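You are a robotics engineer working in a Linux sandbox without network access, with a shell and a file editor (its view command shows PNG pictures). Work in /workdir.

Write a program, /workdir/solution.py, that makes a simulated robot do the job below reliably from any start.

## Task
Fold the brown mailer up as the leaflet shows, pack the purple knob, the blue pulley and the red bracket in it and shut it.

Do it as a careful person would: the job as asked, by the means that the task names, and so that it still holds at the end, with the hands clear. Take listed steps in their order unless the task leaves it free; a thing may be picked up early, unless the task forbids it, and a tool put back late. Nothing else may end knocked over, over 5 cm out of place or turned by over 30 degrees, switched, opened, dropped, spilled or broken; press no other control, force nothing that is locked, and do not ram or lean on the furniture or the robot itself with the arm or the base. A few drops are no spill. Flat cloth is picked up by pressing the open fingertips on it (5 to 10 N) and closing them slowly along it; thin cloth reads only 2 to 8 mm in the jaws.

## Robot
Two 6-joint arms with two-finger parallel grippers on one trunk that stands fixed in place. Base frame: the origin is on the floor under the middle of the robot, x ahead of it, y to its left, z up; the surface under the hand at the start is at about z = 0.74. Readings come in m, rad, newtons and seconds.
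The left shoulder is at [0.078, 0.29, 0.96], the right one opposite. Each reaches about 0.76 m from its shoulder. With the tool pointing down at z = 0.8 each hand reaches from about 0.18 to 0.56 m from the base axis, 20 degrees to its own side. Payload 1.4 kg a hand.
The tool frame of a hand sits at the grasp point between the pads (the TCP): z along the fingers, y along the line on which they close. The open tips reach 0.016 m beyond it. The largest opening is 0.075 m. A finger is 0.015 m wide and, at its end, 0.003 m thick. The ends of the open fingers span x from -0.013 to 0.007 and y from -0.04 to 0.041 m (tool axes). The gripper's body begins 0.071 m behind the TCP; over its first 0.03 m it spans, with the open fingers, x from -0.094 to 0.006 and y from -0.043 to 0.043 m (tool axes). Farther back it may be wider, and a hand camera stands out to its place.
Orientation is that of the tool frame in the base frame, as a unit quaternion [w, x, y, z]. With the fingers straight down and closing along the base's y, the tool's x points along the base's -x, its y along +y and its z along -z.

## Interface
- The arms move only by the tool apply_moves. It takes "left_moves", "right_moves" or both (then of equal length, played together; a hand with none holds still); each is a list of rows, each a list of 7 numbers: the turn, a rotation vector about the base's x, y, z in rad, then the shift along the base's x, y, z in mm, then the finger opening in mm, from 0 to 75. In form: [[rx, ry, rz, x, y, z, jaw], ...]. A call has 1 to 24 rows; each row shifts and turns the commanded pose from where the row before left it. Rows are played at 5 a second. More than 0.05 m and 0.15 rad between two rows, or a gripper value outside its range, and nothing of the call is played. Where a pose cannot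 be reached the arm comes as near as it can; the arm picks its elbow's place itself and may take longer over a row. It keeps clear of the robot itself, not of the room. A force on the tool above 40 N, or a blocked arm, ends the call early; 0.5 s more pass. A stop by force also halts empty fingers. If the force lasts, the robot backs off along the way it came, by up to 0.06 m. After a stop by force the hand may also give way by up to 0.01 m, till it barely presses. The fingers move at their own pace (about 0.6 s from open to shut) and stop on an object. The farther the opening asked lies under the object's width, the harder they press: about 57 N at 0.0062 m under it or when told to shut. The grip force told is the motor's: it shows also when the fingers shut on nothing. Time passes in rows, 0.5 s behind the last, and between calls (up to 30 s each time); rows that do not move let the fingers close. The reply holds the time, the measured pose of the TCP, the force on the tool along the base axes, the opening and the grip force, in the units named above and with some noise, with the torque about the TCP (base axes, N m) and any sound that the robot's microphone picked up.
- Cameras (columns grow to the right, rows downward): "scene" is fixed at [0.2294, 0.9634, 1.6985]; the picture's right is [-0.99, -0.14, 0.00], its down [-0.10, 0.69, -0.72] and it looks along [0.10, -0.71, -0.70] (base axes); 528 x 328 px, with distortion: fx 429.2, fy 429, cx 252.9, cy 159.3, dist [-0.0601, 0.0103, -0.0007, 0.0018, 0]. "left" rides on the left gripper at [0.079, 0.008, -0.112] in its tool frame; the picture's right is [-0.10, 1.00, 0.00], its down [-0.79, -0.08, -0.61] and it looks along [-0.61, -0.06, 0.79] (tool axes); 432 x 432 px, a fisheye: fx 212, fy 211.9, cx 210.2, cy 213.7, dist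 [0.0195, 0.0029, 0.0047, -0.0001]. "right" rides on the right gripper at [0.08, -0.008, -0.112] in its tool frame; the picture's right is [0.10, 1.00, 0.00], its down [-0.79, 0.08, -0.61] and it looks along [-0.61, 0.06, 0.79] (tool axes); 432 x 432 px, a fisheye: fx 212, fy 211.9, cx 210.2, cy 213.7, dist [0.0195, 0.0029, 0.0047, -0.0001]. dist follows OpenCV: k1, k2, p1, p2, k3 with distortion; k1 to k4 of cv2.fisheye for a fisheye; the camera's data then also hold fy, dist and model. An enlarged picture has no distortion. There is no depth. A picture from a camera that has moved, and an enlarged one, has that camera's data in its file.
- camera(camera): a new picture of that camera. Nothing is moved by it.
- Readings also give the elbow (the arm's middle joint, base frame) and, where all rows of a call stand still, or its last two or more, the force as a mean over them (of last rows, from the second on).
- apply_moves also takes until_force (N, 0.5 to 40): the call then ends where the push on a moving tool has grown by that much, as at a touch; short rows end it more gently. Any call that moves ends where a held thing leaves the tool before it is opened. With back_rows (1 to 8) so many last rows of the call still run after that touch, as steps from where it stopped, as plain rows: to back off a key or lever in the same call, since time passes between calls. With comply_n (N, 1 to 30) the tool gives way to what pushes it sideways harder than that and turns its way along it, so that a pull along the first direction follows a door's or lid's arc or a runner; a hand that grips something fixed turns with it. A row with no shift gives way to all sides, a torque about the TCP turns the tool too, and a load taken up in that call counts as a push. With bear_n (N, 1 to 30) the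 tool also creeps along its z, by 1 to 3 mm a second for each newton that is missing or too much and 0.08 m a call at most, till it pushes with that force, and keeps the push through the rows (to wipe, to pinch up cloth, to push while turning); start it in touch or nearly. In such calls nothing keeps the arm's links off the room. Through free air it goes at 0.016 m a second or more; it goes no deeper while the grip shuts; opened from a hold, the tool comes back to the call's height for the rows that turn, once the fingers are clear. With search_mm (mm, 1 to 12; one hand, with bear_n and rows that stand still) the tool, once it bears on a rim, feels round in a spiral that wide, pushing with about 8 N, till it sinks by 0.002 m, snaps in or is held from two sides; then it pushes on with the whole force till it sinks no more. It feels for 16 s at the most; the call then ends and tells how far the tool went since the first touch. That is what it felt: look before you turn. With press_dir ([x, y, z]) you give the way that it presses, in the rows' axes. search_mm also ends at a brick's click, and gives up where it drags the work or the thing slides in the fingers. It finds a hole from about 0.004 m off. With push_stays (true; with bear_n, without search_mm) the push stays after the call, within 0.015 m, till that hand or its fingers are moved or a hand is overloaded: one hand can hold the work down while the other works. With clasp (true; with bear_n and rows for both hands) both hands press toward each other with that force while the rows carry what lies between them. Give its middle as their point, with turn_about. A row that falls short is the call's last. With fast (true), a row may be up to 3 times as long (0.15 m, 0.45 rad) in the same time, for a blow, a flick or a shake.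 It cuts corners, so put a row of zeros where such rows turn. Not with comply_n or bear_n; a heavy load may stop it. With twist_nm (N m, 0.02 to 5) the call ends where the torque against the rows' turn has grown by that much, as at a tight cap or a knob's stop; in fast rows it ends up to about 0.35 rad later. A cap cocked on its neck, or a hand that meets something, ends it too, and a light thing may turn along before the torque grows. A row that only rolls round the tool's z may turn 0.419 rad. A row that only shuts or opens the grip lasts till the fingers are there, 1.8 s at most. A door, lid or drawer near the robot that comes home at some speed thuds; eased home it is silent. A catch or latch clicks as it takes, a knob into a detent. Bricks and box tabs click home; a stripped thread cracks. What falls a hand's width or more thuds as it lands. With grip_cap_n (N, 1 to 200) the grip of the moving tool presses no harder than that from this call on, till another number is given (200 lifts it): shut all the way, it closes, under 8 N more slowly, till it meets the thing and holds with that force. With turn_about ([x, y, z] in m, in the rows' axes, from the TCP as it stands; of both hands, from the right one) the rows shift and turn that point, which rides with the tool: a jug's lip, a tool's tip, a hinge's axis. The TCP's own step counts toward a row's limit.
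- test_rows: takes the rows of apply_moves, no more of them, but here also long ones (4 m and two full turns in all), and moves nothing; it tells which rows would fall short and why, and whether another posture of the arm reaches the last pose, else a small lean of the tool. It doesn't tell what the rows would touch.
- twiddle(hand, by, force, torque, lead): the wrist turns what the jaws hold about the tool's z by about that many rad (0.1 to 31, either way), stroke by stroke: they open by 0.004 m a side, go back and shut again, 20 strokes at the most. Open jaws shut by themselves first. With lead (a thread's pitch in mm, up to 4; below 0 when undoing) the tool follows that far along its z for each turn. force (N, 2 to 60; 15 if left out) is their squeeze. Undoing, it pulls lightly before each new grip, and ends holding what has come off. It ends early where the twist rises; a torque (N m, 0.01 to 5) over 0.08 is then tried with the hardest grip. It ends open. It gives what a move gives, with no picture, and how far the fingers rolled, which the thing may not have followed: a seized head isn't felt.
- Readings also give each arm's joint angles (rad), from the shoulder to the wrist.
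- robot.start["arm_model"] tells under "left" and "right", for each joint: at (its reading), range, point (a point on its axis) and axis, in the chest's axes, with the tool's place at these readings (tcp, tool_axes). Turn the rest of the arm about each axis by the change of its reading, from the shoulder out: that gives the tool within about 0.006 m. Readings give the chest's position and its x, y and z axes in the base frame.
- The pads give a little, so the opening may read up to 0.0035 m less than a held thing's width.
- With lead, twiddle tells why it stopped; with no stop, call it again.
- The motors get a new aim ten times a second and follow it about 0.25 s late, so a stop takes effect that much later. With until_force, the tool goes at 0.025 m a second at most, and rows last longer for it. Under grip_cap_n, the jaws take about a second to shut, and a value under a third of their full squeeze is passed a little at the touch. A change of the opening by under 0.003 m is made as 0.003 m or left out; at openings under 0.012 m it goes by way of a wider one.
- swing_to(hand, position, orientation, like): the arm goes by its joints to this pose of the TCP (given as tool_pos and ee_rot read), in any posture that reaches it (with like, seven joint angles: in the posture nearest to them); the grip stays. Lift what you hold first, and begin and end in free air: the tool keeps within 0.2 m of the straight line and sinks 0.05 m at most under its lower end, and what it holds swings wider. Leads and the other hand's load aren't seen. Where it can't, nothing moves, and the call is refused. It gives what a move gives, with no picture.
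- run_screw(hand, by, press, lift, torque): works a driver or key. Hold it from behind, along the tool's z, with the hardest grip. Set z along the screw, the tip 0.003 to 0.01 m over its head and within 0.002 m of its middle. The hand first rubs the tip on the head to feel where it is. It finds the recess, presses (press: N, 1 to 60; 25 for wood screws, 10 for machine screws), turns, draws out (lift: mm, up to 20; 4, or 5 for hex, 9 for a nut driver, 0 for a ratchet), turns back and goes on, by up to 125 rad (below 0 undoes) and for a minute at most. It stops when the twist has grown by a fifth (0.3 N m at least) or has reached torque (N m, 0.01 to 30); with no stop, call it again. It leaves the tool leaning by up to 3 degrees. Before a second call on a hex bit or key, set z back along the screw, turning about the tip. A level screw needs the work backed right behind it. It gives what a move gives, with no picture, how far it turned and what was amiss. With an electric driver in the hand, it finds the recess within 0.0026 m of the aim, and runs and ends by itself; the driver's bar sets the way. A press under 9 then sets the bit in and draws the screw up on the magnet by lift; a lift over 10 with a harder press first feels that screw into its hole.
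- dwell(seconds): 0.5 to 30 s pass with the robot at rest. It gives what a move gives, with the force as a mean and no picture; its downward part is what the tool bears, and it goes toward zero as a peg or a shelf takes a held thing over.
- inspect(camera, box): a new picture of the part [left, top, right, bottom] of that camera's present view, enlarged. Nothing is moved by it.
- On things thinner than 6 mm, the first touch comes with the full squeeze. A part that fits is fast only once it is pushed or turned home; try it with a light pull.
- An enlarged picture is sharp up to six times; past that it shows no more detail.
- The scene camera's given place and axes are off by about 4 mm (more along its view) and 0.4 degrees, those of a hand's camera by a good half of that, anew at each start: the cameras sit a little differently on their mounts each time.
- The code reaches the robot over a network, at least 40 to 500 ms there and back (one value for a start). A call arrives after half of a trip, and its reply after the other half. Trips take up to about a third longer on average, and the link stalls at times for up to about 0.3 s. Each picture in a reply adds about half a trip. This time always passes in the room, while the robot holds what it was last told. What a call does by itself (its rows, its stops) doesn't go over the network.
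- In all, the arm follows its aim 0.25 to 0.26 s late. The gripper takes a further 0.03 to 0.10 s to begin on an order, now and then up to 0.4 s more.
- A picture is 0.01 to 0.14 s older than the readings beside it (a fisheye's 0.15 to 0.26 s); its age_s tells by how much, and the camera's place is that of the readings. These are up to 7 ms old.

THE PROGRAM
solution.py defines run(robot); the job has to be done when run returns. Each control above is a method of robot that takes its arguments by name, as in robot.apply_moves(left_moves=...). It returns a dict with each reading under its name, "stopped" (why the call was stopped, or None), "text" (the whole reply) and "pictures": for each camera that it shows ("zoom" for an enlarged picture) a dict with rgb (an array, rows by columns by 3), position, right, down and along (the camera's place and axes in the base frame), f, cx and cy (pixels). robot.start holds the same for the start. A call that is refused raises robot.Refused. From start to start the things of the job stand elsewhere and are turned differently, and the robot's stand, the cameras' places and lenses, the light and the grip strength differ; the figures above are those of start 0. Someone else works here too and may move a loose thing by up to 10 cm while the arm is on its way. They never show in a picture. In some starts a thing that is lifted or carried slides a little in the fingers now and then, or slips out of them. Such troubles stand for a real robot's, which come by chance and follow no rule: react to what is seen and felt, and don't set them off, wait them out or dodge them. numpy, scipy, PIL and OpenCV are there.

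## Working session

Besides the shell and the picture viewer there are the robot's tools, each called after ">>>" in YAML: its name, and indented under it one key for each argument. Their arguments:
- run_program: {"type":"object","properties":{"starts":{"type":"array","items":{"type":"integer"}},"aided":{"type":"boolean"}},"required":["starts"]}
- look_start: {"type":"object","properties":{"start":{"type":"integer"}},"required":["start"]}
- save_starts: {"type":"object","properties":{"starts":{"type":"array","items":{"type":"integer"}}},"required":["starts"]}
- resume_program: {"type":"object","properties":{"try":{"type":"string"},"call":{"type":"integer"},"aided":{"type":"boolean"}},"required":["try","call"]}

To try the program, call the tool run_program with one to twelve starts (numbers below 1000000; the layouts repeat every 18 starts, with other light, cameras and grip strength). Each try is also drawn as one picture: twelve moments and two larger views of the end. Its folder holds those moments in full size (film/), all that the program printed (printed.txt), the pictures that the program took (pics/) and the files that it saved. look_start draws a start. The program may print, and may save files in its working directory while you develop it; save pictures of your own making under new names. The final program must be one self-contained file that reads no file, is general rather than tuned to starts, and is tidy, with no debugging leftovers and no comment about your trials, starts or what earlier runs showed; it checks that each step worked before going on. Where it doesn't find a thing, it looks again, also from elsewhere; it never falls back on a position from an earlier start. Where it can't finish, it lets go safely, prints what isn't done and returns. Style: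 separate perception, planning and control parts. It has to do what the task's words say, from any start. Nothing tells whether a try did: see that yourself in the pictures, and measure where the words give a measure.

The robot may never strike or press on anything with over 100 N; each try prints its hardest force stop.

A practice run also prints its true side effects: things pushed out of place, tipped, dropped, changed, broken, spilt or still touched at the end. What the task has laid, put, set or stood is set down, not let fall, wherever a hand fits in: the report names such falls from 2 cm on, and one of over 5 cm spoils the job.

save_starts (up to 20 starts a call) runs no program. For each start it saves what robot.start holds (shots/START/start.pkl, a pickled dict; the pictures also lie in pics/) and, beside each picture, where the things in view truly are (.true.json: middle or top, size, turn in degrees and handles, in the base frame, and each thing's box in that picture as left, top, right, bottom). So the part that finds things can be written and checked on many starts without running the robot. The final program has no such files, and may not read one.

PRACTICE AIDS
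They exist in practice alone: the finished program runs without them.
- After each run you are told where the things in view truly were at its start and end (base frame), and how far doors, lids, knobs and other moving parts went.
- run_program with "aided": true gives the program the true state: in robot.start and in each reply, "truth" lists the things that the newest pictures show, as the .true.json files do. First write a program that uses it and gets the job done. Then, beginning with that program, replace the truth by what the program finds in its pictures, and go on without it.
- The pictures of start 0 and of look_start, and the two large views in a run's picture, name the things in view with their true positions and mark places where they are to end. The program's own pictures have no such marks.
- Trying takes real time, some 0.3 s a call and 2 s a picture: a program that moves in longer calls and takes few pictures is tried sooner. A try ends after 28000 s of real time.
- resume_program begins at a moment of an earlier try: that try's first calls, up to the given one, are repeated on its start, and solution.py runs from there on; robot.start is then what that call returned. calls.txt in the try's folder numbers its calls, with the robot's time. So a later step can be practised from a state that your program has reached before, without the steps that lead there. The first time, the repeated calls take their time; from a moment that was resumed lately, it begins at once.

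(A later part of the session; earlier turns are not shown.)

```bash
cd /workdir && sed -n 1,290p src/7_steps.py
```

```text
# ======================================================================================
# The steps of the job
# ======================================================================================


class LongWalls:
    """One hand steers the lid by a wing; the other holds the floor, creases the back wall and takes the front wall."""

    LIFT = 120

    def __init__(self, bench, hand, place):
        self.bench, self.hand, self.helper, self.place = bench, hand, bench.other(hand), place
        self.grip = WingGrip(hand)

    def steer(self, back, wing=0, lid=0, twist=30, frame=None, **options):
        return self.grip.aim(self.bench.box.pose if frame is None else frame, back, wing, twist, lid, **options)

    def take_wing(self):
        self.grip = WingGrip(self.hand)
        if self.bench.box["back"] < 25:
            self.pry_wing()
        else:
            self.pinch_raised_wing()
        self.bench.confirm_hold(self.hand, "wing", ONE_CARD)

    def pry_wing(self):
        """Pries the flat wing up by its edge, slips a finger under it and pinches it."""
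        bench, hand, helper, grip = self.bench, self.hand, self.helper, self.grip
        before = bench.box.pose
        bench.move({hand: [grip.pry(before, 150, 110, step=40)],
                    helper: [bench.reach(helper).beside(pressing_lid(helper, before)[0], (-15, 50, 80), 40)]}, wait=1)
        bench.look(bench.hands)
        frame = bench.box.pose
        if not near(frame, before, 25, 10):
            raise Setback("the mailer has been moved")

        def edge(*spot, **options):
            return grip.pry(frame, *spot, **options)

        holding = pressing_lid(helper, frame)
        bench.move({hand: [edge(145, 15), edge(145, 0, step=8), edge(145, 0, down(5))], helper: holding}, back=0)
        if bench.box[hand.own("wing")] < 9:
            seat = [edge(138, 0, (0, -3, -5)), edge(135, 0, (0, -6, -5)), edge(135, 0, (0, -9, -4)), edge(135, 0, (0, -9.5, -3))]
            arc = [edge(WING_V - 1 + 49 * cosd(angle), 49 * sind(angle), (0, -9.5, 0), 4) for angle in (4, 10, 20, 31, 42)]
            aims = seat + arc + [edge(128, 33), edge(146, 30)]
            bench.move({hand: aims, helper: [holding[-1].but(push=holding[-1].push - 0.4 * aim.push * (1, 1, 0)) for aim in aims]},
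                       **hand.own_folds(wing=17))
        pinch = grip.pinch(frame)
        bench.move({hand: [edge(148, 25), grip.fork(frame, 152, 25, step=30), grip.fork(frame, 144, 2), grip.fork(frame, 143, 2, down(2)),
                           grip.fork(frame, 130, 2, (0, -3, -1), 5), grip.fork(frame, 119, 7, (0, -2, 0), 5),
                           pinch.but(jaw=8, step=5), pinch]}, wait=3, **hand.own_folds(wing=35))

    def pinch_raised_wing(self):
        bench, hand, box = self.bench, self.hand, self.bench.box
        astride = self.grip.raising(Room(bench.mat), [box.pose], box["back"], box[hand.own("wing")], box["lid"])[0].but(jaw=44)
        off = astride.backed_off(55)
        bench.move({hand: [bench.reach(hand).beside(off, (-30, 20, 50)), off, astride, astride.but(jaw=10), astride.but(jaw=0)]}, wait=3)

    def bring_to_place(self):
        """Raises the lid clear of what stands behind it and slides the mailer to where both hands reach it well."""
        bench, hand, helper, room = self.bench, self.hand, self.helper, Room(self.bench.mat)
        self.take_wing()
        start, on_floor = bench.box.pose, pressing_floor(helper, bench.box.pose)
        bench.move({helper: [helper.aim.eased(), bench.reach(helper).beside(helper.aim, (0, 0, 25))] + on_floor})
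        rising = [self.grip.raising(room, [start], back)[0] for back in (20, 33, 46, 60, 75, 88, 98) if back > bench.box["back"]]
        carrying = self.grip.raising(room, [blend(start, self.place, share) for share in (0, 0.5, 1)], 55, 20)[0]
        bench.move({hand: rising}, wait=10, back=92, lid=6, **hand.own_folds(wing=10))
        bench.move({hand: self.grip.raising(room, [start], 75) + [carrying]}, wait=2, back=50, lid=5, **hand.own_folds(wing=20))
        bench.move({helper: [on_floor[1], bench.reach(helper).beside(on_floor[1], (10, 50, 110))]})
        for _ in range(3):
            grip = inverse(bench.box.pose) @ hand.aim.pose
            way = [shift(z=3) @ blend(bench.box.pose, self.place, share) for share in (0.1, 0.5, 0.9)] + [self.place]
            bench.move({hand: [Aim(pose @ grip, step=12) for pose in way],
                        helper: [Reach(helper, self.place).pose(LOOKOUT, step=40)]}, wait=2, pose=self.place)
            bench.look([helper], SLIGHTLY_RAISED)
            bench.expect(laid_flat(bench.box.pose))
            if near(bench.box.pose, self.place, 15, 5):
                self.grip.refit(bench.box.pose, 55, 20)
                return
        raise Setback("the mailer does not follow the hand")

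    def crease_back(self):
        """Card springs back by almost half, so the wall is folded right over and pressed."""
        bench, hand, helper = self.bench, self.hand, self.helper
        reach = bench.reach(helper)
        turn = attitude(-30, -22, 25)
        on_floor = pressing(helper, bench.box.pose, -30, 0, turn)
        bench.move({helper: [reach.tip((-50, 40, 100), turn)] + on_floor})
        bench.move({hand: [self.steer(75, 12, twist=25), self.steer(94, 4, push=down(3))]}, back=94, **hand.own_folds(wing=4))
        bench.move({hand: [self.steer(96, 4, push=down(6))],
                    helper: [on_floor[1], reach.tip((-42, 0, 22), turn), reach.tip((-70, 40, 60), turn),
                             reach.tip((-100, 190, 120), attitude(-40, -15, 30))]})
        turn = attitude(-55, 0, 22)
        bench.move({hand: [self.steer(back, 0, lid, push=down(6)) for back, lid in ((110, -2), (124, -4), (138, -6))],
                    helper: [reach.tip((-40, 240, 120), turn), reach.tip((45, 220, 90), turn)]},
                   back=133, **hand.own_folds(wing=0))

        def on_wall(back, force, gap=0):
            spot = transform(panel_pose("back", {"back": back}), [BACK_U + 49, 30, -gap]) + [4 * sind(back), 0, 0]
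            return reach.tip(spot, turn, push=force * np.array([-sind(back + 6), 0, cosd(back + 6)]), step=30 if gap else 8)

        bench.move({helper: [reach.tip((42, 130, 70), turn), on_wall(135, 0, 16), on_wall(136, 3)]})
        for back, force in ((141, 7), (145, 11), (149, 15), (153, 19)):
            bench.move({helper: [on_wall(back, force)], hand: [self.steer(back, -2, -6, push=(0.35 * force, 0, -4))]},
                       wait=6, back=back - 6)
        bench.driver.dwell(8)
        bench.move({hand: [self.steer(142, 0, -6, push=down(5))],
                    helper: [on_wall(146, 0), on_wall(140, 0, 25), reach.tip((36, 130, 70), turn), reach.tip((30, 230, 100), turn)]},
                   back=136, lid=-3, back_ear=-24, back_ear_r=-24)
        bench.move({hand: [self.steer(125, 0, -4, push=down(4)), self.steer(105, 0, -3, push=down(2)), self.steer(90, 2, -1)],
                    helper: [reach.tip((-60, 250, 160), turn)]}, back=90)
        bench.look_out([helper])
        self.grip.refit(bench.box.pose, 90, 2)

    def fold_front(self):
        """The flat front wall can only be taken in the air; both hands fold it up as they set the mailer down."""
        bench, hand, helper = self.bench, self.hand, self.helper
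        if not hand.hold:
            self.take_wing()
        start = bench.box.pose
        air = shift(-10, 15 * hand.side, self.LIFT) @ self.place @ make_pose(rot_z(18 * hand.side))
        bench.move({hand: [self.steer(78, 5, frame=shift(z=20) @ start), self.steer(69, 7, frame=shift(z=50) @ start),
                           self.steer(60, 8, frame=air, step=20)],
                    helper: [Reach(helper, air).pose(viewing((-170, 270, 150), (0, 0, 40)), 46, step=40)]},
                   wait=2, pose=shift(z=-12) @ air @ tilt(10), back=70)
        bench.look([helper], IN_THE_AIR)
        level = self.fork_front()
        grip = FrontGrip(helper)
        offset, steering, folding = inverse(air) @ level, [], []
        for share in np.linspace(0, 1, 15)[1:]:
            frame = blend(air, shift(z=self.LIFT) @ self.place, ramp(share, 0.3, 0.9))
            frame = shift(z=-self.LIFT * ramp(share, 0.3, 1)) @ frame
            steering.append(self.steer(60 + 24 * share, 8 - 5 * share, frame=frame, step=40))
            frame = frame @ blend(offset, np.eye(4), min(1, 1.5 * share)) @ tilt(26 * (1 - share))
            folding.append(grip.aim(frame, np.interp(share, [0, 0.3, 0.8], [14, 50, 90]), step=40))
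        bench.move({hand: steering, helper: folding}, pose=self.place, back=84, front=90)
        bench.move({helper: [folding[-1].but(push=down(8))]})
        bench.release(hand)

    def fork_front(self):
        """Takes the front wall between the open jaws; returns the mailer's frame without its tilt."""
        bench, helper = self.bench, self.helper
        turn = square_attitude(-90, -50, 22)

        def frames():
            level = bench.box.pose @ tilt(-np.degrees(np.arcsin(-bench.box.pose[2, 0])))
            return level, transform(inverse(level) @ bench.box.panel("front"), [-120, FrontGrip.SPOT * helper.side, CARD / 2])

        def fork(ahead, up, step=30):
            level, edge = frames()
            tip = [edge[0] + ahead, FrontGrip.SPOT, edge[2] + up]
            return Reach(helper, level).pose(make_pose(turn, tip - turn @ PAD_MIDDLE), 46, step=step)

        bench.move({helper: [fork(-45, 60), fork(-25, 25)]})
        bench.look([helper], IN_THE_AIR)
        level, seated = frames()[0], fork(28, 0, 10)
        pinch = FrontGrip(helper).aim(level @ tilt(26), 14)
        bench.move({helper: [fork(-16, 2), seated]})
        bench.move({helper: [seated.towards(pinch, 0.7).but(jaw=40), pinch.but(jaw=12), pinch]},
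                   wait=3, pose=level @ tilt(26), back=84, front=14)
        bench.confirm_hold(helper, "front wall", ONE_CARD)
        return level


class SideWall:
    """One hand folds in the ears of its side, rolls the side flap over them and locks its tabs in the floor."""

    # An ear's angle, and the tool's attitude at that angle.
    EAR_ATTITUDES = {"front_ear": ((-15, 0, -2, 16), (55, 0, -17, 18), (152, 0, -22, 21)),
                     "back_ear": ((-65, 68, 12, 42), (-15, 68, -3, 42), (152, 68, -33, 41))}

    def __init__(self, bench, hand):
        self.bench, self.hand, self.helper = bench, hand, bench.other(hand)

    def walls(self):
        return {crease: self.bench.box[crease] for crease in ("front", "back", "lid")}

    def fold_ear(self, ear, approach, retreat, farthest, seconds):
        """Folds an ear far over and holds it there, so that it springs back to a right angle."""
        bench, hand, reach = self.bench, self.hand, self.bench.reach(self.hand)
        keys = np.array(self.EAR_ATTITUDES[ear], float)
        spot = (np.sign(PANELS[ear].outline[0, 0]) * (BACK_U + 30), WALL_V + 42)

        def push(angle, force=1.5):
            folds = {**self.walls(), ear: angle}
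            tool = behind(ear, folds, spot, attitude(*(np.interp(angle, keys[:, 0], keys[:, k]) for k in (1, 2, 3))))
            return reach.pose(tool, push=force * panel_pose(ear, folds)[:3, 2])

        start = min(bench.box[hand.own(ear)], 0)
        first, last = push(start - 20, 0), push(100, 0)
        bench.move({hand: [reach.beside(first, offset) for offset in approach] + [first]})
        bench.move({hand: [push(angle) for angle in np.linspace(start, farthest, 10)]}, **hand.own_folds(**{ear: farthest}))
        bench.driver.dwell(seconds)
        bench.move({hand: [push(125, 0), last, reach.beside(last, retreat)]}, **hand.own_folds(**{ear: 90}))

    def fold_ears(self):
        self.fold_ear("front_ear", [(0, 30, 90), (0, 10, 55)], (0, 20, 45), 152, 2)
        self.fold_ear("back_ear", [(-60, 45, 25), (0, 40, 5)], (-5, 50, 25), 160, 7)

    def low(self, v, z, step=30):
        return self.bench.reach(self.hand).tip((-32, v, z), attitude(0, -10, np.interp(v, [205, 240], [46, 34])), step=step)

    def curl(self, outer, top=0, inner=0, lean=None, jaw=0, gap=None, force=0, step=12):
        lean = np.interp(outer, [30, 60, 90], [50, 45, 30]) if lean is None else lean
        tool, jaw = curl_pose(outer, top, inner, lean, jaw, gap)
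        normal = panel_pose("inner", {"outer": outer, "top": top, "inner": inner})[:3, 2]
        return self.bench.reach(self.hand).pose(tool, jaw, force * normal, step)

    def get_under_flap(self, lifting, lifted):
        """By these aims the helper lifts the flap's edge off the table; then it lowers the flap onto the finger."""
        bench, hand, helper = self.bench, self.hand, self.helper
        resting, before = helper.aim, bench.box
        under, curls = self.low(205, 5, 10), [self.curl(outer) for outer in (16, 21, 26, 30)]
        bench.move({hand: [self.low(215, 100), self.low(245, 45), self.low(238, 5)], helper: lifting}, pose=lifted.pose, **lifted.folds)
        bench.move({hand: [under]})
        bench.move({hand: curls, helper: lifting[-2::-1] + [resting]}, pose=before.pose, **{**before.folds, hand.own("outer"): 28})

    def nudge_back(self):
        """The ears and the lifting have drawn the back wall open; a push on the wing sets it upright again."""
        bench, hand, reach = self.bench, self.hand, self.bench.reach(self.hand)
        lid = bench.box["lid"]

        def push(back, lid_angle, force=0):
            return reach.pose(behind("wing", {"back": back, "lid": lid_angle}, (185, 112), attitude(0, 0, 50)), push=(-force, 0, 0))

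        first, last = push(min(bench.box["back"], 78) - 10, lid), push(82, 2)
        bench.move({hand: [reach.tip((10, 200, 110), attitude(0, 0, 50)), reach.beside(first, (0, 55, 0)), first]})
        bench.move({hand: [push(82, lid, 1), push(90, lid, 1.5), push(93, 3, 1.5), push(93, 6, 1.5)]}, wait=3, back=92, lid=6)
        bench.move({hand: [push(90, 4), last, reach.beside(last, (0, 60, 0))]}, back=86, lid=2)

    def roll(self):
        bench, hand, reach = self.bench, self.hand, self.bench.reach(self.hand)
        bench.move({hand: [self.curl(outer, force=1) for outer in (40, 52, 64, 77, 90)]}, **hand.own_folds(outer=90))
        bench.move({hand: [self.curl(90, 20, lean=28, force=2.5), self.curl(90, 45, lean=25, jaw=25, force=3),
                           self.curl(90, 68, lean=23, jaw=50, gap=20, force=3), self.curl(90, 90, lean=20, jaw=60, gap=10, force=3)]},
                   **hand.own_folds(top=90))
        bench.move({hand: [self.curl(90, 90, inner, lean, jaw, gap, force, 5) for inner, lean, jaw, gap, force
                           in ((15, 15, 60, 3, 3), (32, 9, 50, 0, 3), (47, 3, 40, 0, 2), (62, 0, 30, 0, 1))]},
                   **hand.own_folds(inner=60))

        def astride(v, z, jaw, push=NO_PUSH, step=30):
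            return reach.tip((-22, v, z), attitude(0, -24), jaw, push=push, step=step)

        bench.move({hand: [astride(82.7, 22, 34), astride(82.7, 3, 34, step=6), astride(82.7, 3, 34, down(6))]}, wait=1)
        bench.move({hand: [astride(82.7, 5, 34), astride(87.7, 5, 20), astride(WALL_V, 5, 0)]}, wait=4,
                   **hand.own_folds(top=75, inner=105, front_ear=90, back_ear=90))
        width = hand.width
        bench.move({hand: [astride(WALL_V, 5, width + 1), astride(WALL_V, 3, width + 1, down(6))]}, wait=6)
        bench.move({hand: [astride(WALL_V, 5, 30), astride(WALL_V, 5, 30), reach.beside(astride(WALL_V, 5, 30), (-6, 0, 68))]})
        if not DOUBLE_WALL[0] < width < DOUBLE_WALL[1]:
            raise Setback(f"the {hand.name} inner wall did not go down: the jaws closed to {width:.1f} mm")

    def lock(self):
        """Presses on the wall's top till both tabs click into their slots."""
        bench, hand, reach = self.bench, self.hand, self.bench.reach(self.hand)
        turn, clicks = attitude(-65, -18, 8), bench.driver.clicks
        for u in (-5, -30, 12):
            above = reach.tip((u - 5, 93, 82), turn)
            bench.move({hand: [above, reach.tip((u, 93, 62), turn, step=6), reach.tip((u, 93, 61), turn, push=down(19))]}, wait=5)
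            bench.move({hand: [reach.tip((u, 93, 62), turn), above]})
            if bench.driver.clicks >= clicks + 2:
                bench.expect(**hand.own_folds(outer=90, top=83, inner=97))
                return
        raise Setback(f"the tabs of the {hand.name} wall did not click")

    def fold_first(self):
        """The helper holds the front wall."""
        bench, hand, helper = self.bench, self.hand, self.helper
        bench.look_out([hand])
        if not helper.hold:
            take_front_wall(bench, helper, FrontGrip.SPOT)
        grip = FrontGrip(helper)
        bench.expect(front=grip.refit(bench.box.pose))
        pose = bench.box.pose
        bench.move({helper: [grip.aim(pose, 88), grip.aim(pose, 88, down(12))]}, front=88)
        self.fold_ears()
        bench.expect(back=bench.box["back"] - 6)
        bench.look_out([hand])
        pose = bench.box.pose
        grip.refit(pose)
        lifting = [grip.aim(shift(z=z) @ pose, 88, step=20) for z in (0, 18, 35, 50)]
        self.get_under_flap(lifting, Box(pose @ tilt(24), {"front": 64}))
        bench.move({hand: [self.curl(36, force=1), self.curl(46, force=1)], helper: [grip.aim(pose, 92, down(12))]},
                   wait=3, front=92, **hand.own_folds(outer=46))
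        bench.move({hand: [self.curl(30), self.curl(12), self.low(245, 10), self.low(250, 70)]},
                   back=bench.box["back"] - 4, **hand.own_folds(outer=18))
        self.nudge_back()
        bench.look_out([hand])
        bench.move({hand: [self.low(230, 130), self.low(245, 30), self.low(235, 5), self.low(205, 5, 10), self.curl(25)]})
        self.roll()
```

```bash
cd /workdir && sed -n 290,540p src/7_steps.py; cat /tmp/hs.py; cat dev/fast.py
```

```text
        self.roll()
        self.lock()

    def fold_second(self, place):
        """The helper holds the finished wall of the other side."""
        bench, hand, helper = self.bench, self.hand, self.helper
        slide_by_wall(bench, helper, place)
        self.fold_ears()
        bench.look_out([hand])
        hinge = transform(bench.box.pose, (0, 98.3 * helper.side, CARD / 2))
        rolls = [turn_about(hinge, hand.side * bench.box.pose[:3, 0], angle) for angle in (0, 3, 6, 9)]
        self.get_under_flap([helper.aim.eased().but(pose=roll @ helper.aim.pose) for roll in rolls], Box(rolls[-1] @ bench.box.pose))
        self.roll()
        self.lock()


def take_front_wall(bench, hand, v):
    grip, pose, front = FrontGrip(hand, v), bench.box.pose, bench.box["front"]
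    astride = grip.aim(pose, front, jaw=40)
    off = astride.backed_off(60, 30)
    bench.move({hand: [bench.reach(hand).beside(off, (0, 130, 40)), off, astride]})
    bench.move({hand: [astride.but(jaw=12), astride.but(jaw=0), astride.but(jaw=0), grip.aim(pose, front, down(10))]}, wait=2)
    bench.confirm_hold(hand, "front wall", ONE_CARD)


def take_side_wall(bench, hand):
    reach, turn = bench.reach(hand), attitude(0, -28)
    astride = reach.tip((-5, WALL_V, 24), turn, 40, step=14)
    bench.move({hand: [reach.tip((-40, 110, 130), turn, 40), reach.tip((-25, WALL_V, 85), turn, 40), astride,
                       astride.but(jaw=15), reach.tip((-5, WALL_V, 24), turn)]}, wait=3)
    bench.confirm_hold(hand, "side wall", DOUBLE_WALL)


def slide_by_wall(bench, hand, place):
    """Slides the box by its finished wall on this hand's side, and keeps it pressed down there."""
    helper = bench.other(hand)
    if not hand.hold:
        bench.look_out([hand])
        take_side_wall(bench, hand)
    if helper.hold:
        bench.release(helper, 36, 60)
    start, grip = bench.box.pose, inverse(bench.box.pose) @ hand.aim.pose
    lookout = Reach(helper, start).pose(LOOKOUT, helper.aim.jaw, step=40)
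    bench.move({helper: [lookout]})
    way = [shift(z=3) @ start, shift(z=3) @ place, place]
    bench.move({hand: [Aim(pose @ grip, step=16) for pose in way] + [Aim(place @ grip, push=down(10))],
                helper: [Reach(helper, place).pose(LOOKOUT, helper.aim.jaw, step=16)]}, pose=place)
    bench.look([helper])


class Porter:
    """Moves the parts: out of the way before the folding, and into the box after it."""

    GRIP_HEIGHT = 2

    def __init__(self, bench, layout):
        self.bench, self.layout = bench, layout

    def others(self, part):
        return [pose for name, pose in self.bench.parts.items() if name != part.name]

    def sight(self, part, hand, within):
        """Looks for a part round the place where it should be."""
        pose, overlap = find_part([self.bench.driver.picture(hand)], part, self.bench.parts[part.name][:3, 3], within)
        return pose if overlap > 0.5 else None

    def pick(self, part, box=None):
        """Takes the part from the table and returns the grasp."""
        bench = self.bench
        for _ in range(4):
            believed = bench.parts[part.name]
            hand, room = self.layout.hand_for(believed), Room(bench.mat, self.others(part), box)
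            grasp = room.best_grasp(hand, believed[:3, 3], grip_yaws(part, believed))[0]
            halfway, hover = grasp.way_from(hand.aim, believed[:3, 3], Room.HOVER, Room.OPENING, 40)
            bench.move({hand: [halfway, hover, grasp.aim(believed[:3, 3], 70, Room.OPENING)]}, wait=2)
            seen = self.sight(part, hand, 160)
            if seen is None:
                bench.move({hand: [hover]})
                bench.parts[part.name] = Survey(bench).search_part(part)
                continue
            bench.parts[part.name] = seen
            yaw = min(grip_yaws(part, seen), key=lambda option: abs(option - grasp.yaw))
            if np.linalg.norm((seen - believed)[:3, 3]) < 15 and abs(yaw - grasp.yaw) < 20:
                return self.grip(part, replace(grasp, yaw=yaw))
            bench.move({hand: [hover]})
        raise Setback(f"the {part.name} does not stay in one place")

    def grip(self, part, grasp):
        bench, hand, place = self.bench, grasp.hand, self.bench.parts[part.name][:3, 3]
        astride = grasp.aim(place, self.GRIP_HEIGHT, Room.OPENING, step=8)
        bench.move({hand: [grasp.aim(place, 35, Room.OPENING), astride, astride, astride.but(jaw=0)]}, wait=3)
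        bench.confirm_hold(hand, part.name, part.widths)
        return grasp

    def set_down(self, grasp, place, floor=0):
        """Lowers the held part until it stands, opens the jaws a little and leaves."""
        bench, hand = self.bench, grasp.hand
        height = floor + self.GRIP_HEIGHT
        bench.move({hand: [grasp.aim(place, height + 22, step=14), grasp.aim(place, height, step=6),
                           grasp.aim(place, height, push=down(4))]}, wait=1)
        opened = grasp.aim(place, height, hand.width + 9)
        hand.hold = None
        bench.move({hand: [opened.but(jaw=0), opened, opened, grasp.aim(place, 40, opened.jaw, step=12),
                           grasp.aim(place, Room.HOVER, opened.jaw)]}, wait=2)

    def clear_the_way(self):
        bench = self.bench
        for part in PARTS * 2:
            if self.layout.in_the_way(part, bench.parts[part.name]):
                self.put_aside(part)

    def put_aside(self, part):
        bench = self.bench
        grasp = self.pick(part)
        origin = bench.parts[part.name]
        spot, setting = self.layout.waiting_place(grasp, origin[:3, 3], self.others(part))
        height = Room(bench.mat).carrying_height(origin[:3, 3], spot)
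        lifted = grasp.aim(origin[:3, 3], height, step=14)
        bench.move({grasp.hand: [lifted] + setting.way_from(lifted, spot, height, step=20)})
        self.set_down(setting, spot)
        bench.parts[part.name] = on_table(*spot, heading(origin) + setting.yaw - grasp.yaw)
        seen = self.sight(part, grasp.hand, 160)
        bench.parts[part.name] = Survey(bench).search_part(part) if seen is None else seen

    def is_inside(self, part):
        u, v, _ = transform(inverse(self.bench.box.pose), self.bench.parts[part.name][:3, 3])
        return abs(u) < BACK_U and abs(v) < WING_V

    def pack(self, part):
        bench = self.bench
        bench.move({hand: [beside_box(hand, bench.box.pose, Room.OPENING)] for hand in bench.hands})
        grasp = self.pick(part, bench.box.pose)
        hand, origin = grasp.hand, bench.parts[part.name][:3, 3]
        placing = Grasp(hand, heading(bench.box.pose), Room.PACKING_LEAN)
        slot, before_slot = (transform(bench.box.pose, (*part.slot, 0) + np.array(offset)) for offset in ((0, 0, 0), (-8, 0, 0)))
        bench.move({hand: [grasp.aim(origin, Room.HOVER, step=14), beside_box(hand, bench.box.pose),
                           placing.aim(before_slot, 80, step=20)]})
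        self.set_down(placing, slot, CARD)
        bench.parts[part.name] = on_table(*slot[:2])
        seen = self.sight(part, hand, 80)
        bench.move({hand: [beside_box(hand, bench.box.pose, hand.aim.jaw)]})
        bench.parts[part.name] = Survey(bench).search_part(part) if seen is None else seen
        if not self.is_inside(part):
            raise Setback(f"the {part.name} did not land in the box")


class Lid:
    """Bends the tuck flap and the wings in and shuts the lid with the tuck flap held back."""

    def __init__(self, bench, hand):
        self.bench, self.hand, self.helper = bench, hand, bench.other(hand)

    def stance(self):
        return {crease: self.bench.box[crease] for crease in ("back", "lid")}

    def hold_lid(self):
        bench, hand, reach = self.bench, self.hand, self.bench.reach(self.hand)
        turn = square_attitude(86, 0, 48)
        tool = make_pose(turn, transform(panel_pose("lid", self.stance()), [LID_U + 85, 66, CARD / 2]) - turn @ PAD_MIDDLE)
        astride = reach.pose(tool, 50, step=20)
        off = astride.backed_off(75)
        bench.move({hand: [reach.beside(off, (-70, 40, 0)), reach.beside(off, (0, 25, 0)), astride]})
        bench.move({hand: [astride.but(jaw=12), astride.but(jaw=0), astride.but(jaw=0), reach.pose(tool, push=down(7))]}, wait=2)
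        bench.confirm_hold(hand, "lid", ONE_CARD)

    def bend(self, hand, aims, **options):
        """Moves one hand while the other, which holds the box, pushes against it."""
        holder = self.bench.other(hand)
        self.bench.move({hand: aims, holder: [self.steady.but(push=self.steady.push - 0.8 * aim.push) for aim in aims]}, **options)

    def bend_tuck(self):
        bench, hand, reach = self.bench, self.helper, self.bench.reach(self.helper)
        self.steady = self.hand.aim

        def push(angle, force=0, jaw=50, gap=0):
            folds = {**self.stance(), "tuck": angle}
            turn = square_attitude(np.interp(angle, [0, 90], [80, 74]), np.interp(angle, [0, 20, 50], [10, 8, 0]),
                                   np.interp(angle, [0, 40, 90, 130], [40, 34, 20, 18]))
            tool = behind("tuck", folds, (TUCK_U + 44, 18), turn, jaw, 1, gap)
            return reach.pose(tool, jaw, force * panel_pose("tuck", folds)[:3, 2], 12)

        first, last = push(0, gap=14), push(70)
        bench.move({hand: [reach.beside(first, (-90, 110, 30)), reach.beside(first, (0, 110, 30)), first.but(step=25)]})
        self.bend(hand, [push(0), push(8, 4.5), push(18, 6), push(30, 6), push(44, 6), push(58, 6), push(72, 6), push(86, 5.5),
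                         push(100, 5), push(114, 4.5, 44), push(126, 4, 38)], wait=2, tuck=126)
        bench.driver.dwell(6)
        self.bend(hand, [push(110, 2, 44), push(90, 1), last, reach.beside(last, (0, 90, 20))], tuck=76)

    def bend_wing(self, hand):
        bench, reach = self.bench, self.bench.reach(hand)
        self.steady = bench.other(hand).aim

        def push(angle, force=0, jaw=60, gap=0):
            folds = {**self.stance(), "wing": angle}
            turn = square_attitude(84, np.interp(angle, [90, 150], [-2, -9]), np.interp(angle, [90, 150], [54, 56]))
            tool = behind("wing", folds, (LID_U + 72, WING_V + 38), turn, jaw, 1, gap)
            return reach.pose(tool, jaw, force * panel_pose("wing", folds)[:3, 2], 12)

        first, last = push(0, gap=14), push(90)
        bench.move({hand: [reach.beside(first, (-10, 50, 40)), reach.beside(first, (0, 40, 20)), first.but(step=25)]})
        self.bend(hand, [push(0), push(8, 2.8), push(18, 4), push(30, 4), push(44, 4), push(58, 4), push(72, 4), push(86, 3.6),
                         push(103, 3.2), push(120, 3, 50), push(138, 2, 36), push(150, 1, 26), push(160, 0, 18)],
                  wait=2, **hand.own_folds(wing=160))
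        bench.driver.dwell(6)
        self.bend(hand, [push(140, 1, 34), push(115, 1, 50), last, reach.beside(last, (0, 40, 15))], **hand.own_folds(wing=94))

    def bend_flaps(self):
        bench, hand, helper = self.bench, self.hand, self.helper
        bench.look_out(bench.hands)
        self.hold_lid()
        bench.look([helper])
        self.bend_tuck()
        bench.look_out([helper])
        self.bend_wing(helper)
        bench.look_out([helper])
        take_front_wall(bench, helper, 30)
        bench.release(hand, 50, 75)
        bench.look_out([hand])
        self.bend_wing(hand)
        bench.look_out([hand])
        bench.release(helper, 36, 50)

    def shut(self):
        bench, hand = self.bench, self.helper
        bench.look_out(bench.hands)
        reach, back, lid, tuck = bench.reach(hand), bench.box["back"], bench.box["lid"], bench.box["tuck"]

        def cage(lid_angle, tuck_angle, lean, depth, force=0, jaw=None):
            tool, jaw = cage_pose(back, lid_angle, tuck_angle, lean, depth, jaw)
            return reach.pose(tool, jaw, down(force), 10)

        def on_lid(lid_angle, force=0, jaw=62, lean=0, gap=0):
            tool = behind("lid", {"back": back, "lid": lid_angle}, (LID_U + 84, -10), square_attitude(-90, lean, 26), jaw, 1, gap)
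            return reach.pose(tool, jaw, down(force), 8)

        first = cage(lid, tuck, 0, 24, jaw=32)
        bench.move({self.hand: [bench.reach(self.hand).pose(viewing((-110, 380, 220), (20, 0, 80)), step=40)],
                    hand: [reach.beside(first, (-110, 60, 20)), reach.beside(first, (-60, 10, 35)), reach.beside(first, (0, 0, 25))]})
        bench.move({hand: [first, cage(lid + 2, 105, 0, 25, 7, 30), cage(lid + 5, 132, 0, 30, 7)]}, tuck=140)
        bench.move({hand: [cage(angle, 132, lean, 30, force) for angle, lean, force
                           in ((14, 0, 7), (24, -2, 6), (36, -8, 5), (48, -16, 4), (60, -24, 3), (70, -30, 3), (76, -33, 3))]},
                   wait=2, lid=72)
        bench.move({hand: [on_lid(76, 3, 50, -18), on_lid(77, 4)]}, tuck=100)
        bench.move({hand: [on_lid(83, 5), on_lid(90, 6), on_lid(91, 14)]}, lid=91, tuck=92)
        bench.driver.dwell(10)
        bench.move({hand: [on_lid(91), on_lid(91, gap=50)]})
        bench.look_out(bench.hands)


import sys; sys.path.insert(0,'/workdir/dev')
from dry2 import *
import itertools
from multiprocessing import Pool
P.HV,P.HY,P.HU,P.HL=0,-90,-5,35
S=[0,1,2,3,6,9,10,12,14,16,17]; J={}
for s in S:
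    j=dryjob(s); b=j.bench; L=P.Layout(b.hands,b.mat,b.box.pose); J[s]=(b,L.follower,L.leader)
def one(a):
    P.HV,P.HY,P.HU,P.HL=a; out=[]
    for s in S:
        b,h,l=J[s]; aims=P.pressing_floor(h,b.box.pose); q=h.arm.solve(aims[1].pose,np.radians([20,20,90,40,90,0]))[0]; T=h.arm.tool(q)
        H=fast.Hand(h.name,h.kinematics,q,T,0) if False else mk(h,q,T)
        Q=np.vstack([cloud(b.box.folded(back=bk,lid=6))[np.isin(LAB,['back','lid','tuck','wing','wing_r','back_ear','back_ear_r'])] for bk in (80,94)])
        c=min(d.min() for d in H.parts(Q).values()); pts=H.pts
        plat=np.hypot(np.maximum(pts[:,0]-160,0),np.maximum(pts[:,2]-850,0)).min()-25
        out.append((c,plat,H.margin()*3,P.Room(b.mat).margin(h,aims[:2])))
    out=np.array(out); return out.min(),a,out.min(0),[S[i] for i in out.argmin(0)]
"""analytic IK + signed clearances (box frame, left-hand view)"""
from mv import *
from scipy.spatial import ConvexHull
RNG=np.array([[-148,173],[-88,118],[2,175],[-88,88],[2,178],[-118,118.]])
L2=264.; L3=np.hypot(245,60); A3=np.arctan2(60,245)
def ik_left(T):
    """T in the base frame for the left arm. returns q (deg), shoulder, elbow, j4, W, axis5, axis4, reach margin"""
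    W=app(T,[-44,0,-166.3]); az=np.arctan2(W[1]-300,W[0]-60); er=np.array([np.cos(az),np.sin(az),0]); et=np.array([-er[1],er[0],0]); ez=np.array([0,0,1.])
    z=T[:3,2]; phi=np.arctan2(z[2],z@er); yaw=np.arcsin(np.clip(z@et,-1,1))
    if phi>1.6: phi-=2*np.pi
    d=np.cos(phi)*er+np.sin(phi)*ez; up=-np.sin(phi)*er+np.cos(phi)*ez
    J4=W-74*d; S=np.array([60,300,960.])+20*er; w=J4-S; r,hh=w@er,w[2]; D=np.hypot(r,hh)
    c=np.clip((D*D+L2*L2-L3*L3)/(2*D*L2),-1,1); e2=np.arctan2(hh,r)+np.arccos(c); E=S+L2*(np.cos(e2)*er+np.sin(e2)*ez)
    e3=np.arctan2((J4-E)[2],(J4-E)@er)-A3
    x=T[:3,0]; q6=np.arctan2(-x@np.cross(up,z),-x@up)
    q=np.degrees([-az,np.pi/2-e2,e2-e3,e3-phi,np.pi/2+yaw,q6])
    return q,S,E,J4,W,up,et,L2+L3-D
def hull(P):
    e=ConvexHull(P).equations; return np.unique(np.round(e,4),axis=0)
_F=hull(FINGER)
def sd_box(P,x,y,z):
    lo=np.array([x[0],y[0],z[0]]); hi=np.array([x[1],y[1],z[1]]); d=np.maximum(lo-P,P-hi)
    return np.linalg.norm(np.maximum(d,0),axis=1)+np.minimum(d.max(1),0)
def sd_cyl(P,a,b,r):
    a=np.asarray(a,float); d=np.asarray(b,float)-a; L=np.linalg.norm(d); d=d/L; t=(P-a)@d; rad=np.linalg.norm(P-a-t[:,None]*d,axis=1)-r; ax=np.abs(t-L/2)-L/2
    return np.hypot(np.maximum(rad,0),np.maximum(ax,0))+np.minimum(np.maximum(rad,ax),0)
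class Hand:
    def __init__(s,h,T,jaw):
        s.h,s.T,s.jaw=h,T,jaw; M=np.eye(4) if h=='left' else np.diag([1,-1,1,1.])
        s.q,*g,s.reach=ik_left(M@T@M); S,E,J4,W,up,et=[v*np.diag(M)[:3] for v in g]; s.W=W
        s.cyl={'j5':(W+20*up,W+85*up,31),'j4':(J4-35*et,J4+35*et,33),'l4':(J4,W+45*up,25),'fore':(E,J4,33),'elb':(E-45*et,E+45*et,40)}
    def margin(s): return min(np.min(s.q-RNG[:,0]),np.min(RNG[:,1]-s.q),s.reach/2)
    def parts(s,P):
        Q=app(inv(s.T),P); o={}
        for n,sg in (('f+',1),('f-',-1)):
            A=Q*[1,sg,1]-[0,s.jaw/2,0]; o[n]=(A@_F[:,:3].T+_F[:,3]).max(1)
            o['rail'+n[1]]=sd_box(A,(-92,6),(-46,36),(-71,-61))
        o['palm']=sd_box(Q,(-96,8),(-45,45),(-96,-71)); o['tube']=sd_cyl(Q,(-44,0,-96),(-44,0,-196),30)
        o['cam']=np.minimum(sd_box(Q,(-14,75),(-14,14),(-128,-116)),sd_box(Q,(66,98),(-24,24),(-138,-100)))
        for k,c in s.cyl.items(): o[k]=sd_cyl(P,*c)
        return o
    def points(s):
        from body import _tube
        return np.concatenate([app(s.T,hand_points(s.jaw)[::2])]+[_tube(*c,24) for c in s.cyl.values()])
def _samples(poly,step=12):
    E=[a+(b-a)*t for a,b in zip(poly,np.roll(poly,-1,0)) for t in np.arange(0,1,step/max(np.linalg.norm(b-a),step))]
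    lo,hi=poly.min(0),poly.max(0); G=[(u,v) for u in np.arange(lo[0]+8,hi[0]-4,16) for v in np.arange(lo[1]+8,hi[1]-4,16) if cv2.pointPolygonTest(poly.astype('f4'),(float(u),float(v)),False)>0]
    P=np.array(E+G); return np.c_[P,np.full(len(P),THICK/2)]
SAMP={k:_samples(v[3]) for k,v in PANELS.items()}
def box_cloud(B,ang):
    PT=panel_poses(ang); return np.concatenate([app(B@PT[k],v) for k,v in SAMP.items()]),np.concatenate([[k]*len(v) for k,v in SAMP.items()])
def report(B,ang,hands,touch=(),cloud=None):
    """name -> clearance; fingers may touch the panels in `touch` and the floor"""
    P,lab=cloud or box_cloud(B,ang); o={}; pts={}; ok=np.isin(lab,list(touch)+['floor'])|(P[:,2]<TABLE+3)
    for H in hands:
        c=H.h[0]; o[c+'.joint']=H.margin(); pts[H.h]=Q=H.points()
        for k,d in H.parts(P).items():
            if k[0]=='f' and len(k)==2: d=np.where(ok,99,d+4)
            i=d.argmin(); o[f'{c}.{k}/{lab[i]}']=d[i]-1.4
        Z=app(inv(H.T),Q)[:,2]; o[c+'.tbl']=Q[Z<-25,2].min()-TABLE
        o[c+'.plat']=np.hypot(np.maximum(Q[:,0]-160,0),np.maximum(Q[:,2]-850,0)).min()-10
    if len(hands)==2:
        for k,d in hands[0].parts(pts[hands[1].h]).items(): o['hh.'+k]=d.min()-4
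    return o
def brief(o,lim=15): return ' '.join(f'{k}:{v:.0f}' for k,v in sorted(o.items(),key=lambda t:t[1]) if v<lim)
def search(f,x0,sig,lo,hi,n=40,pop=24,seed=0):
    g=np.random.default_rng(seed); m=np.array(x0,float); s=np.array(sig,float); best=(f(m),m)
    for it in range(n):
        X=np.clip(m+s*g.standard_normal((pop,len(m))),lo,hi); v=np.array([f(x) for x in X]); i=np.argsort(-v)[:pop//4]
        if v[i[0]]>best[0]: best=(v[i[0]],X[i[0]])
        s=0.75*s+0.25*np.sqrt(((X[i]-m)**2).mean(0)); m=X[i].mean(0)
    return best
def soft(vals,t=3):
    v=np.array(list(vals)); return v.min()-t*np.log(np.exp(-(v-v.min())/t).sum())
def std(x=395,y=0,yaw=0): return pose(rz(yaw),[x,y,TABLE])
def hand(B,h,p,**kw):
    a=aim(B,SIDE[h],p,**kw); return Hand(h,a.T,a.jaw)
if __name__=='__main__':
    C=Mv.load(None,27,53); g=np.random.default_rng(0)
    for h in HANDS:
        for _ in range(3):
            q=np.radians([20,20,90,40,90,0]+g.uniform(-40,40,6)); H=Hand(h,C.arm[h].kin.fk(q),0); print(h,np.round(H.q-np.degrees(q),1))
    t=time.time(); B=std(); cl=box_cloud(B,dict(back=80))
    for _ in range(20): o=report(B,None,[hand(B,'left',(-120,0,0),yaw=-90,lean=(0,20)),hand(B,'right',(20,30,3),yaw=-90,lean=(0,36))],cloud=cl)
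    print((time.time()-t)/20,brief(o))
```

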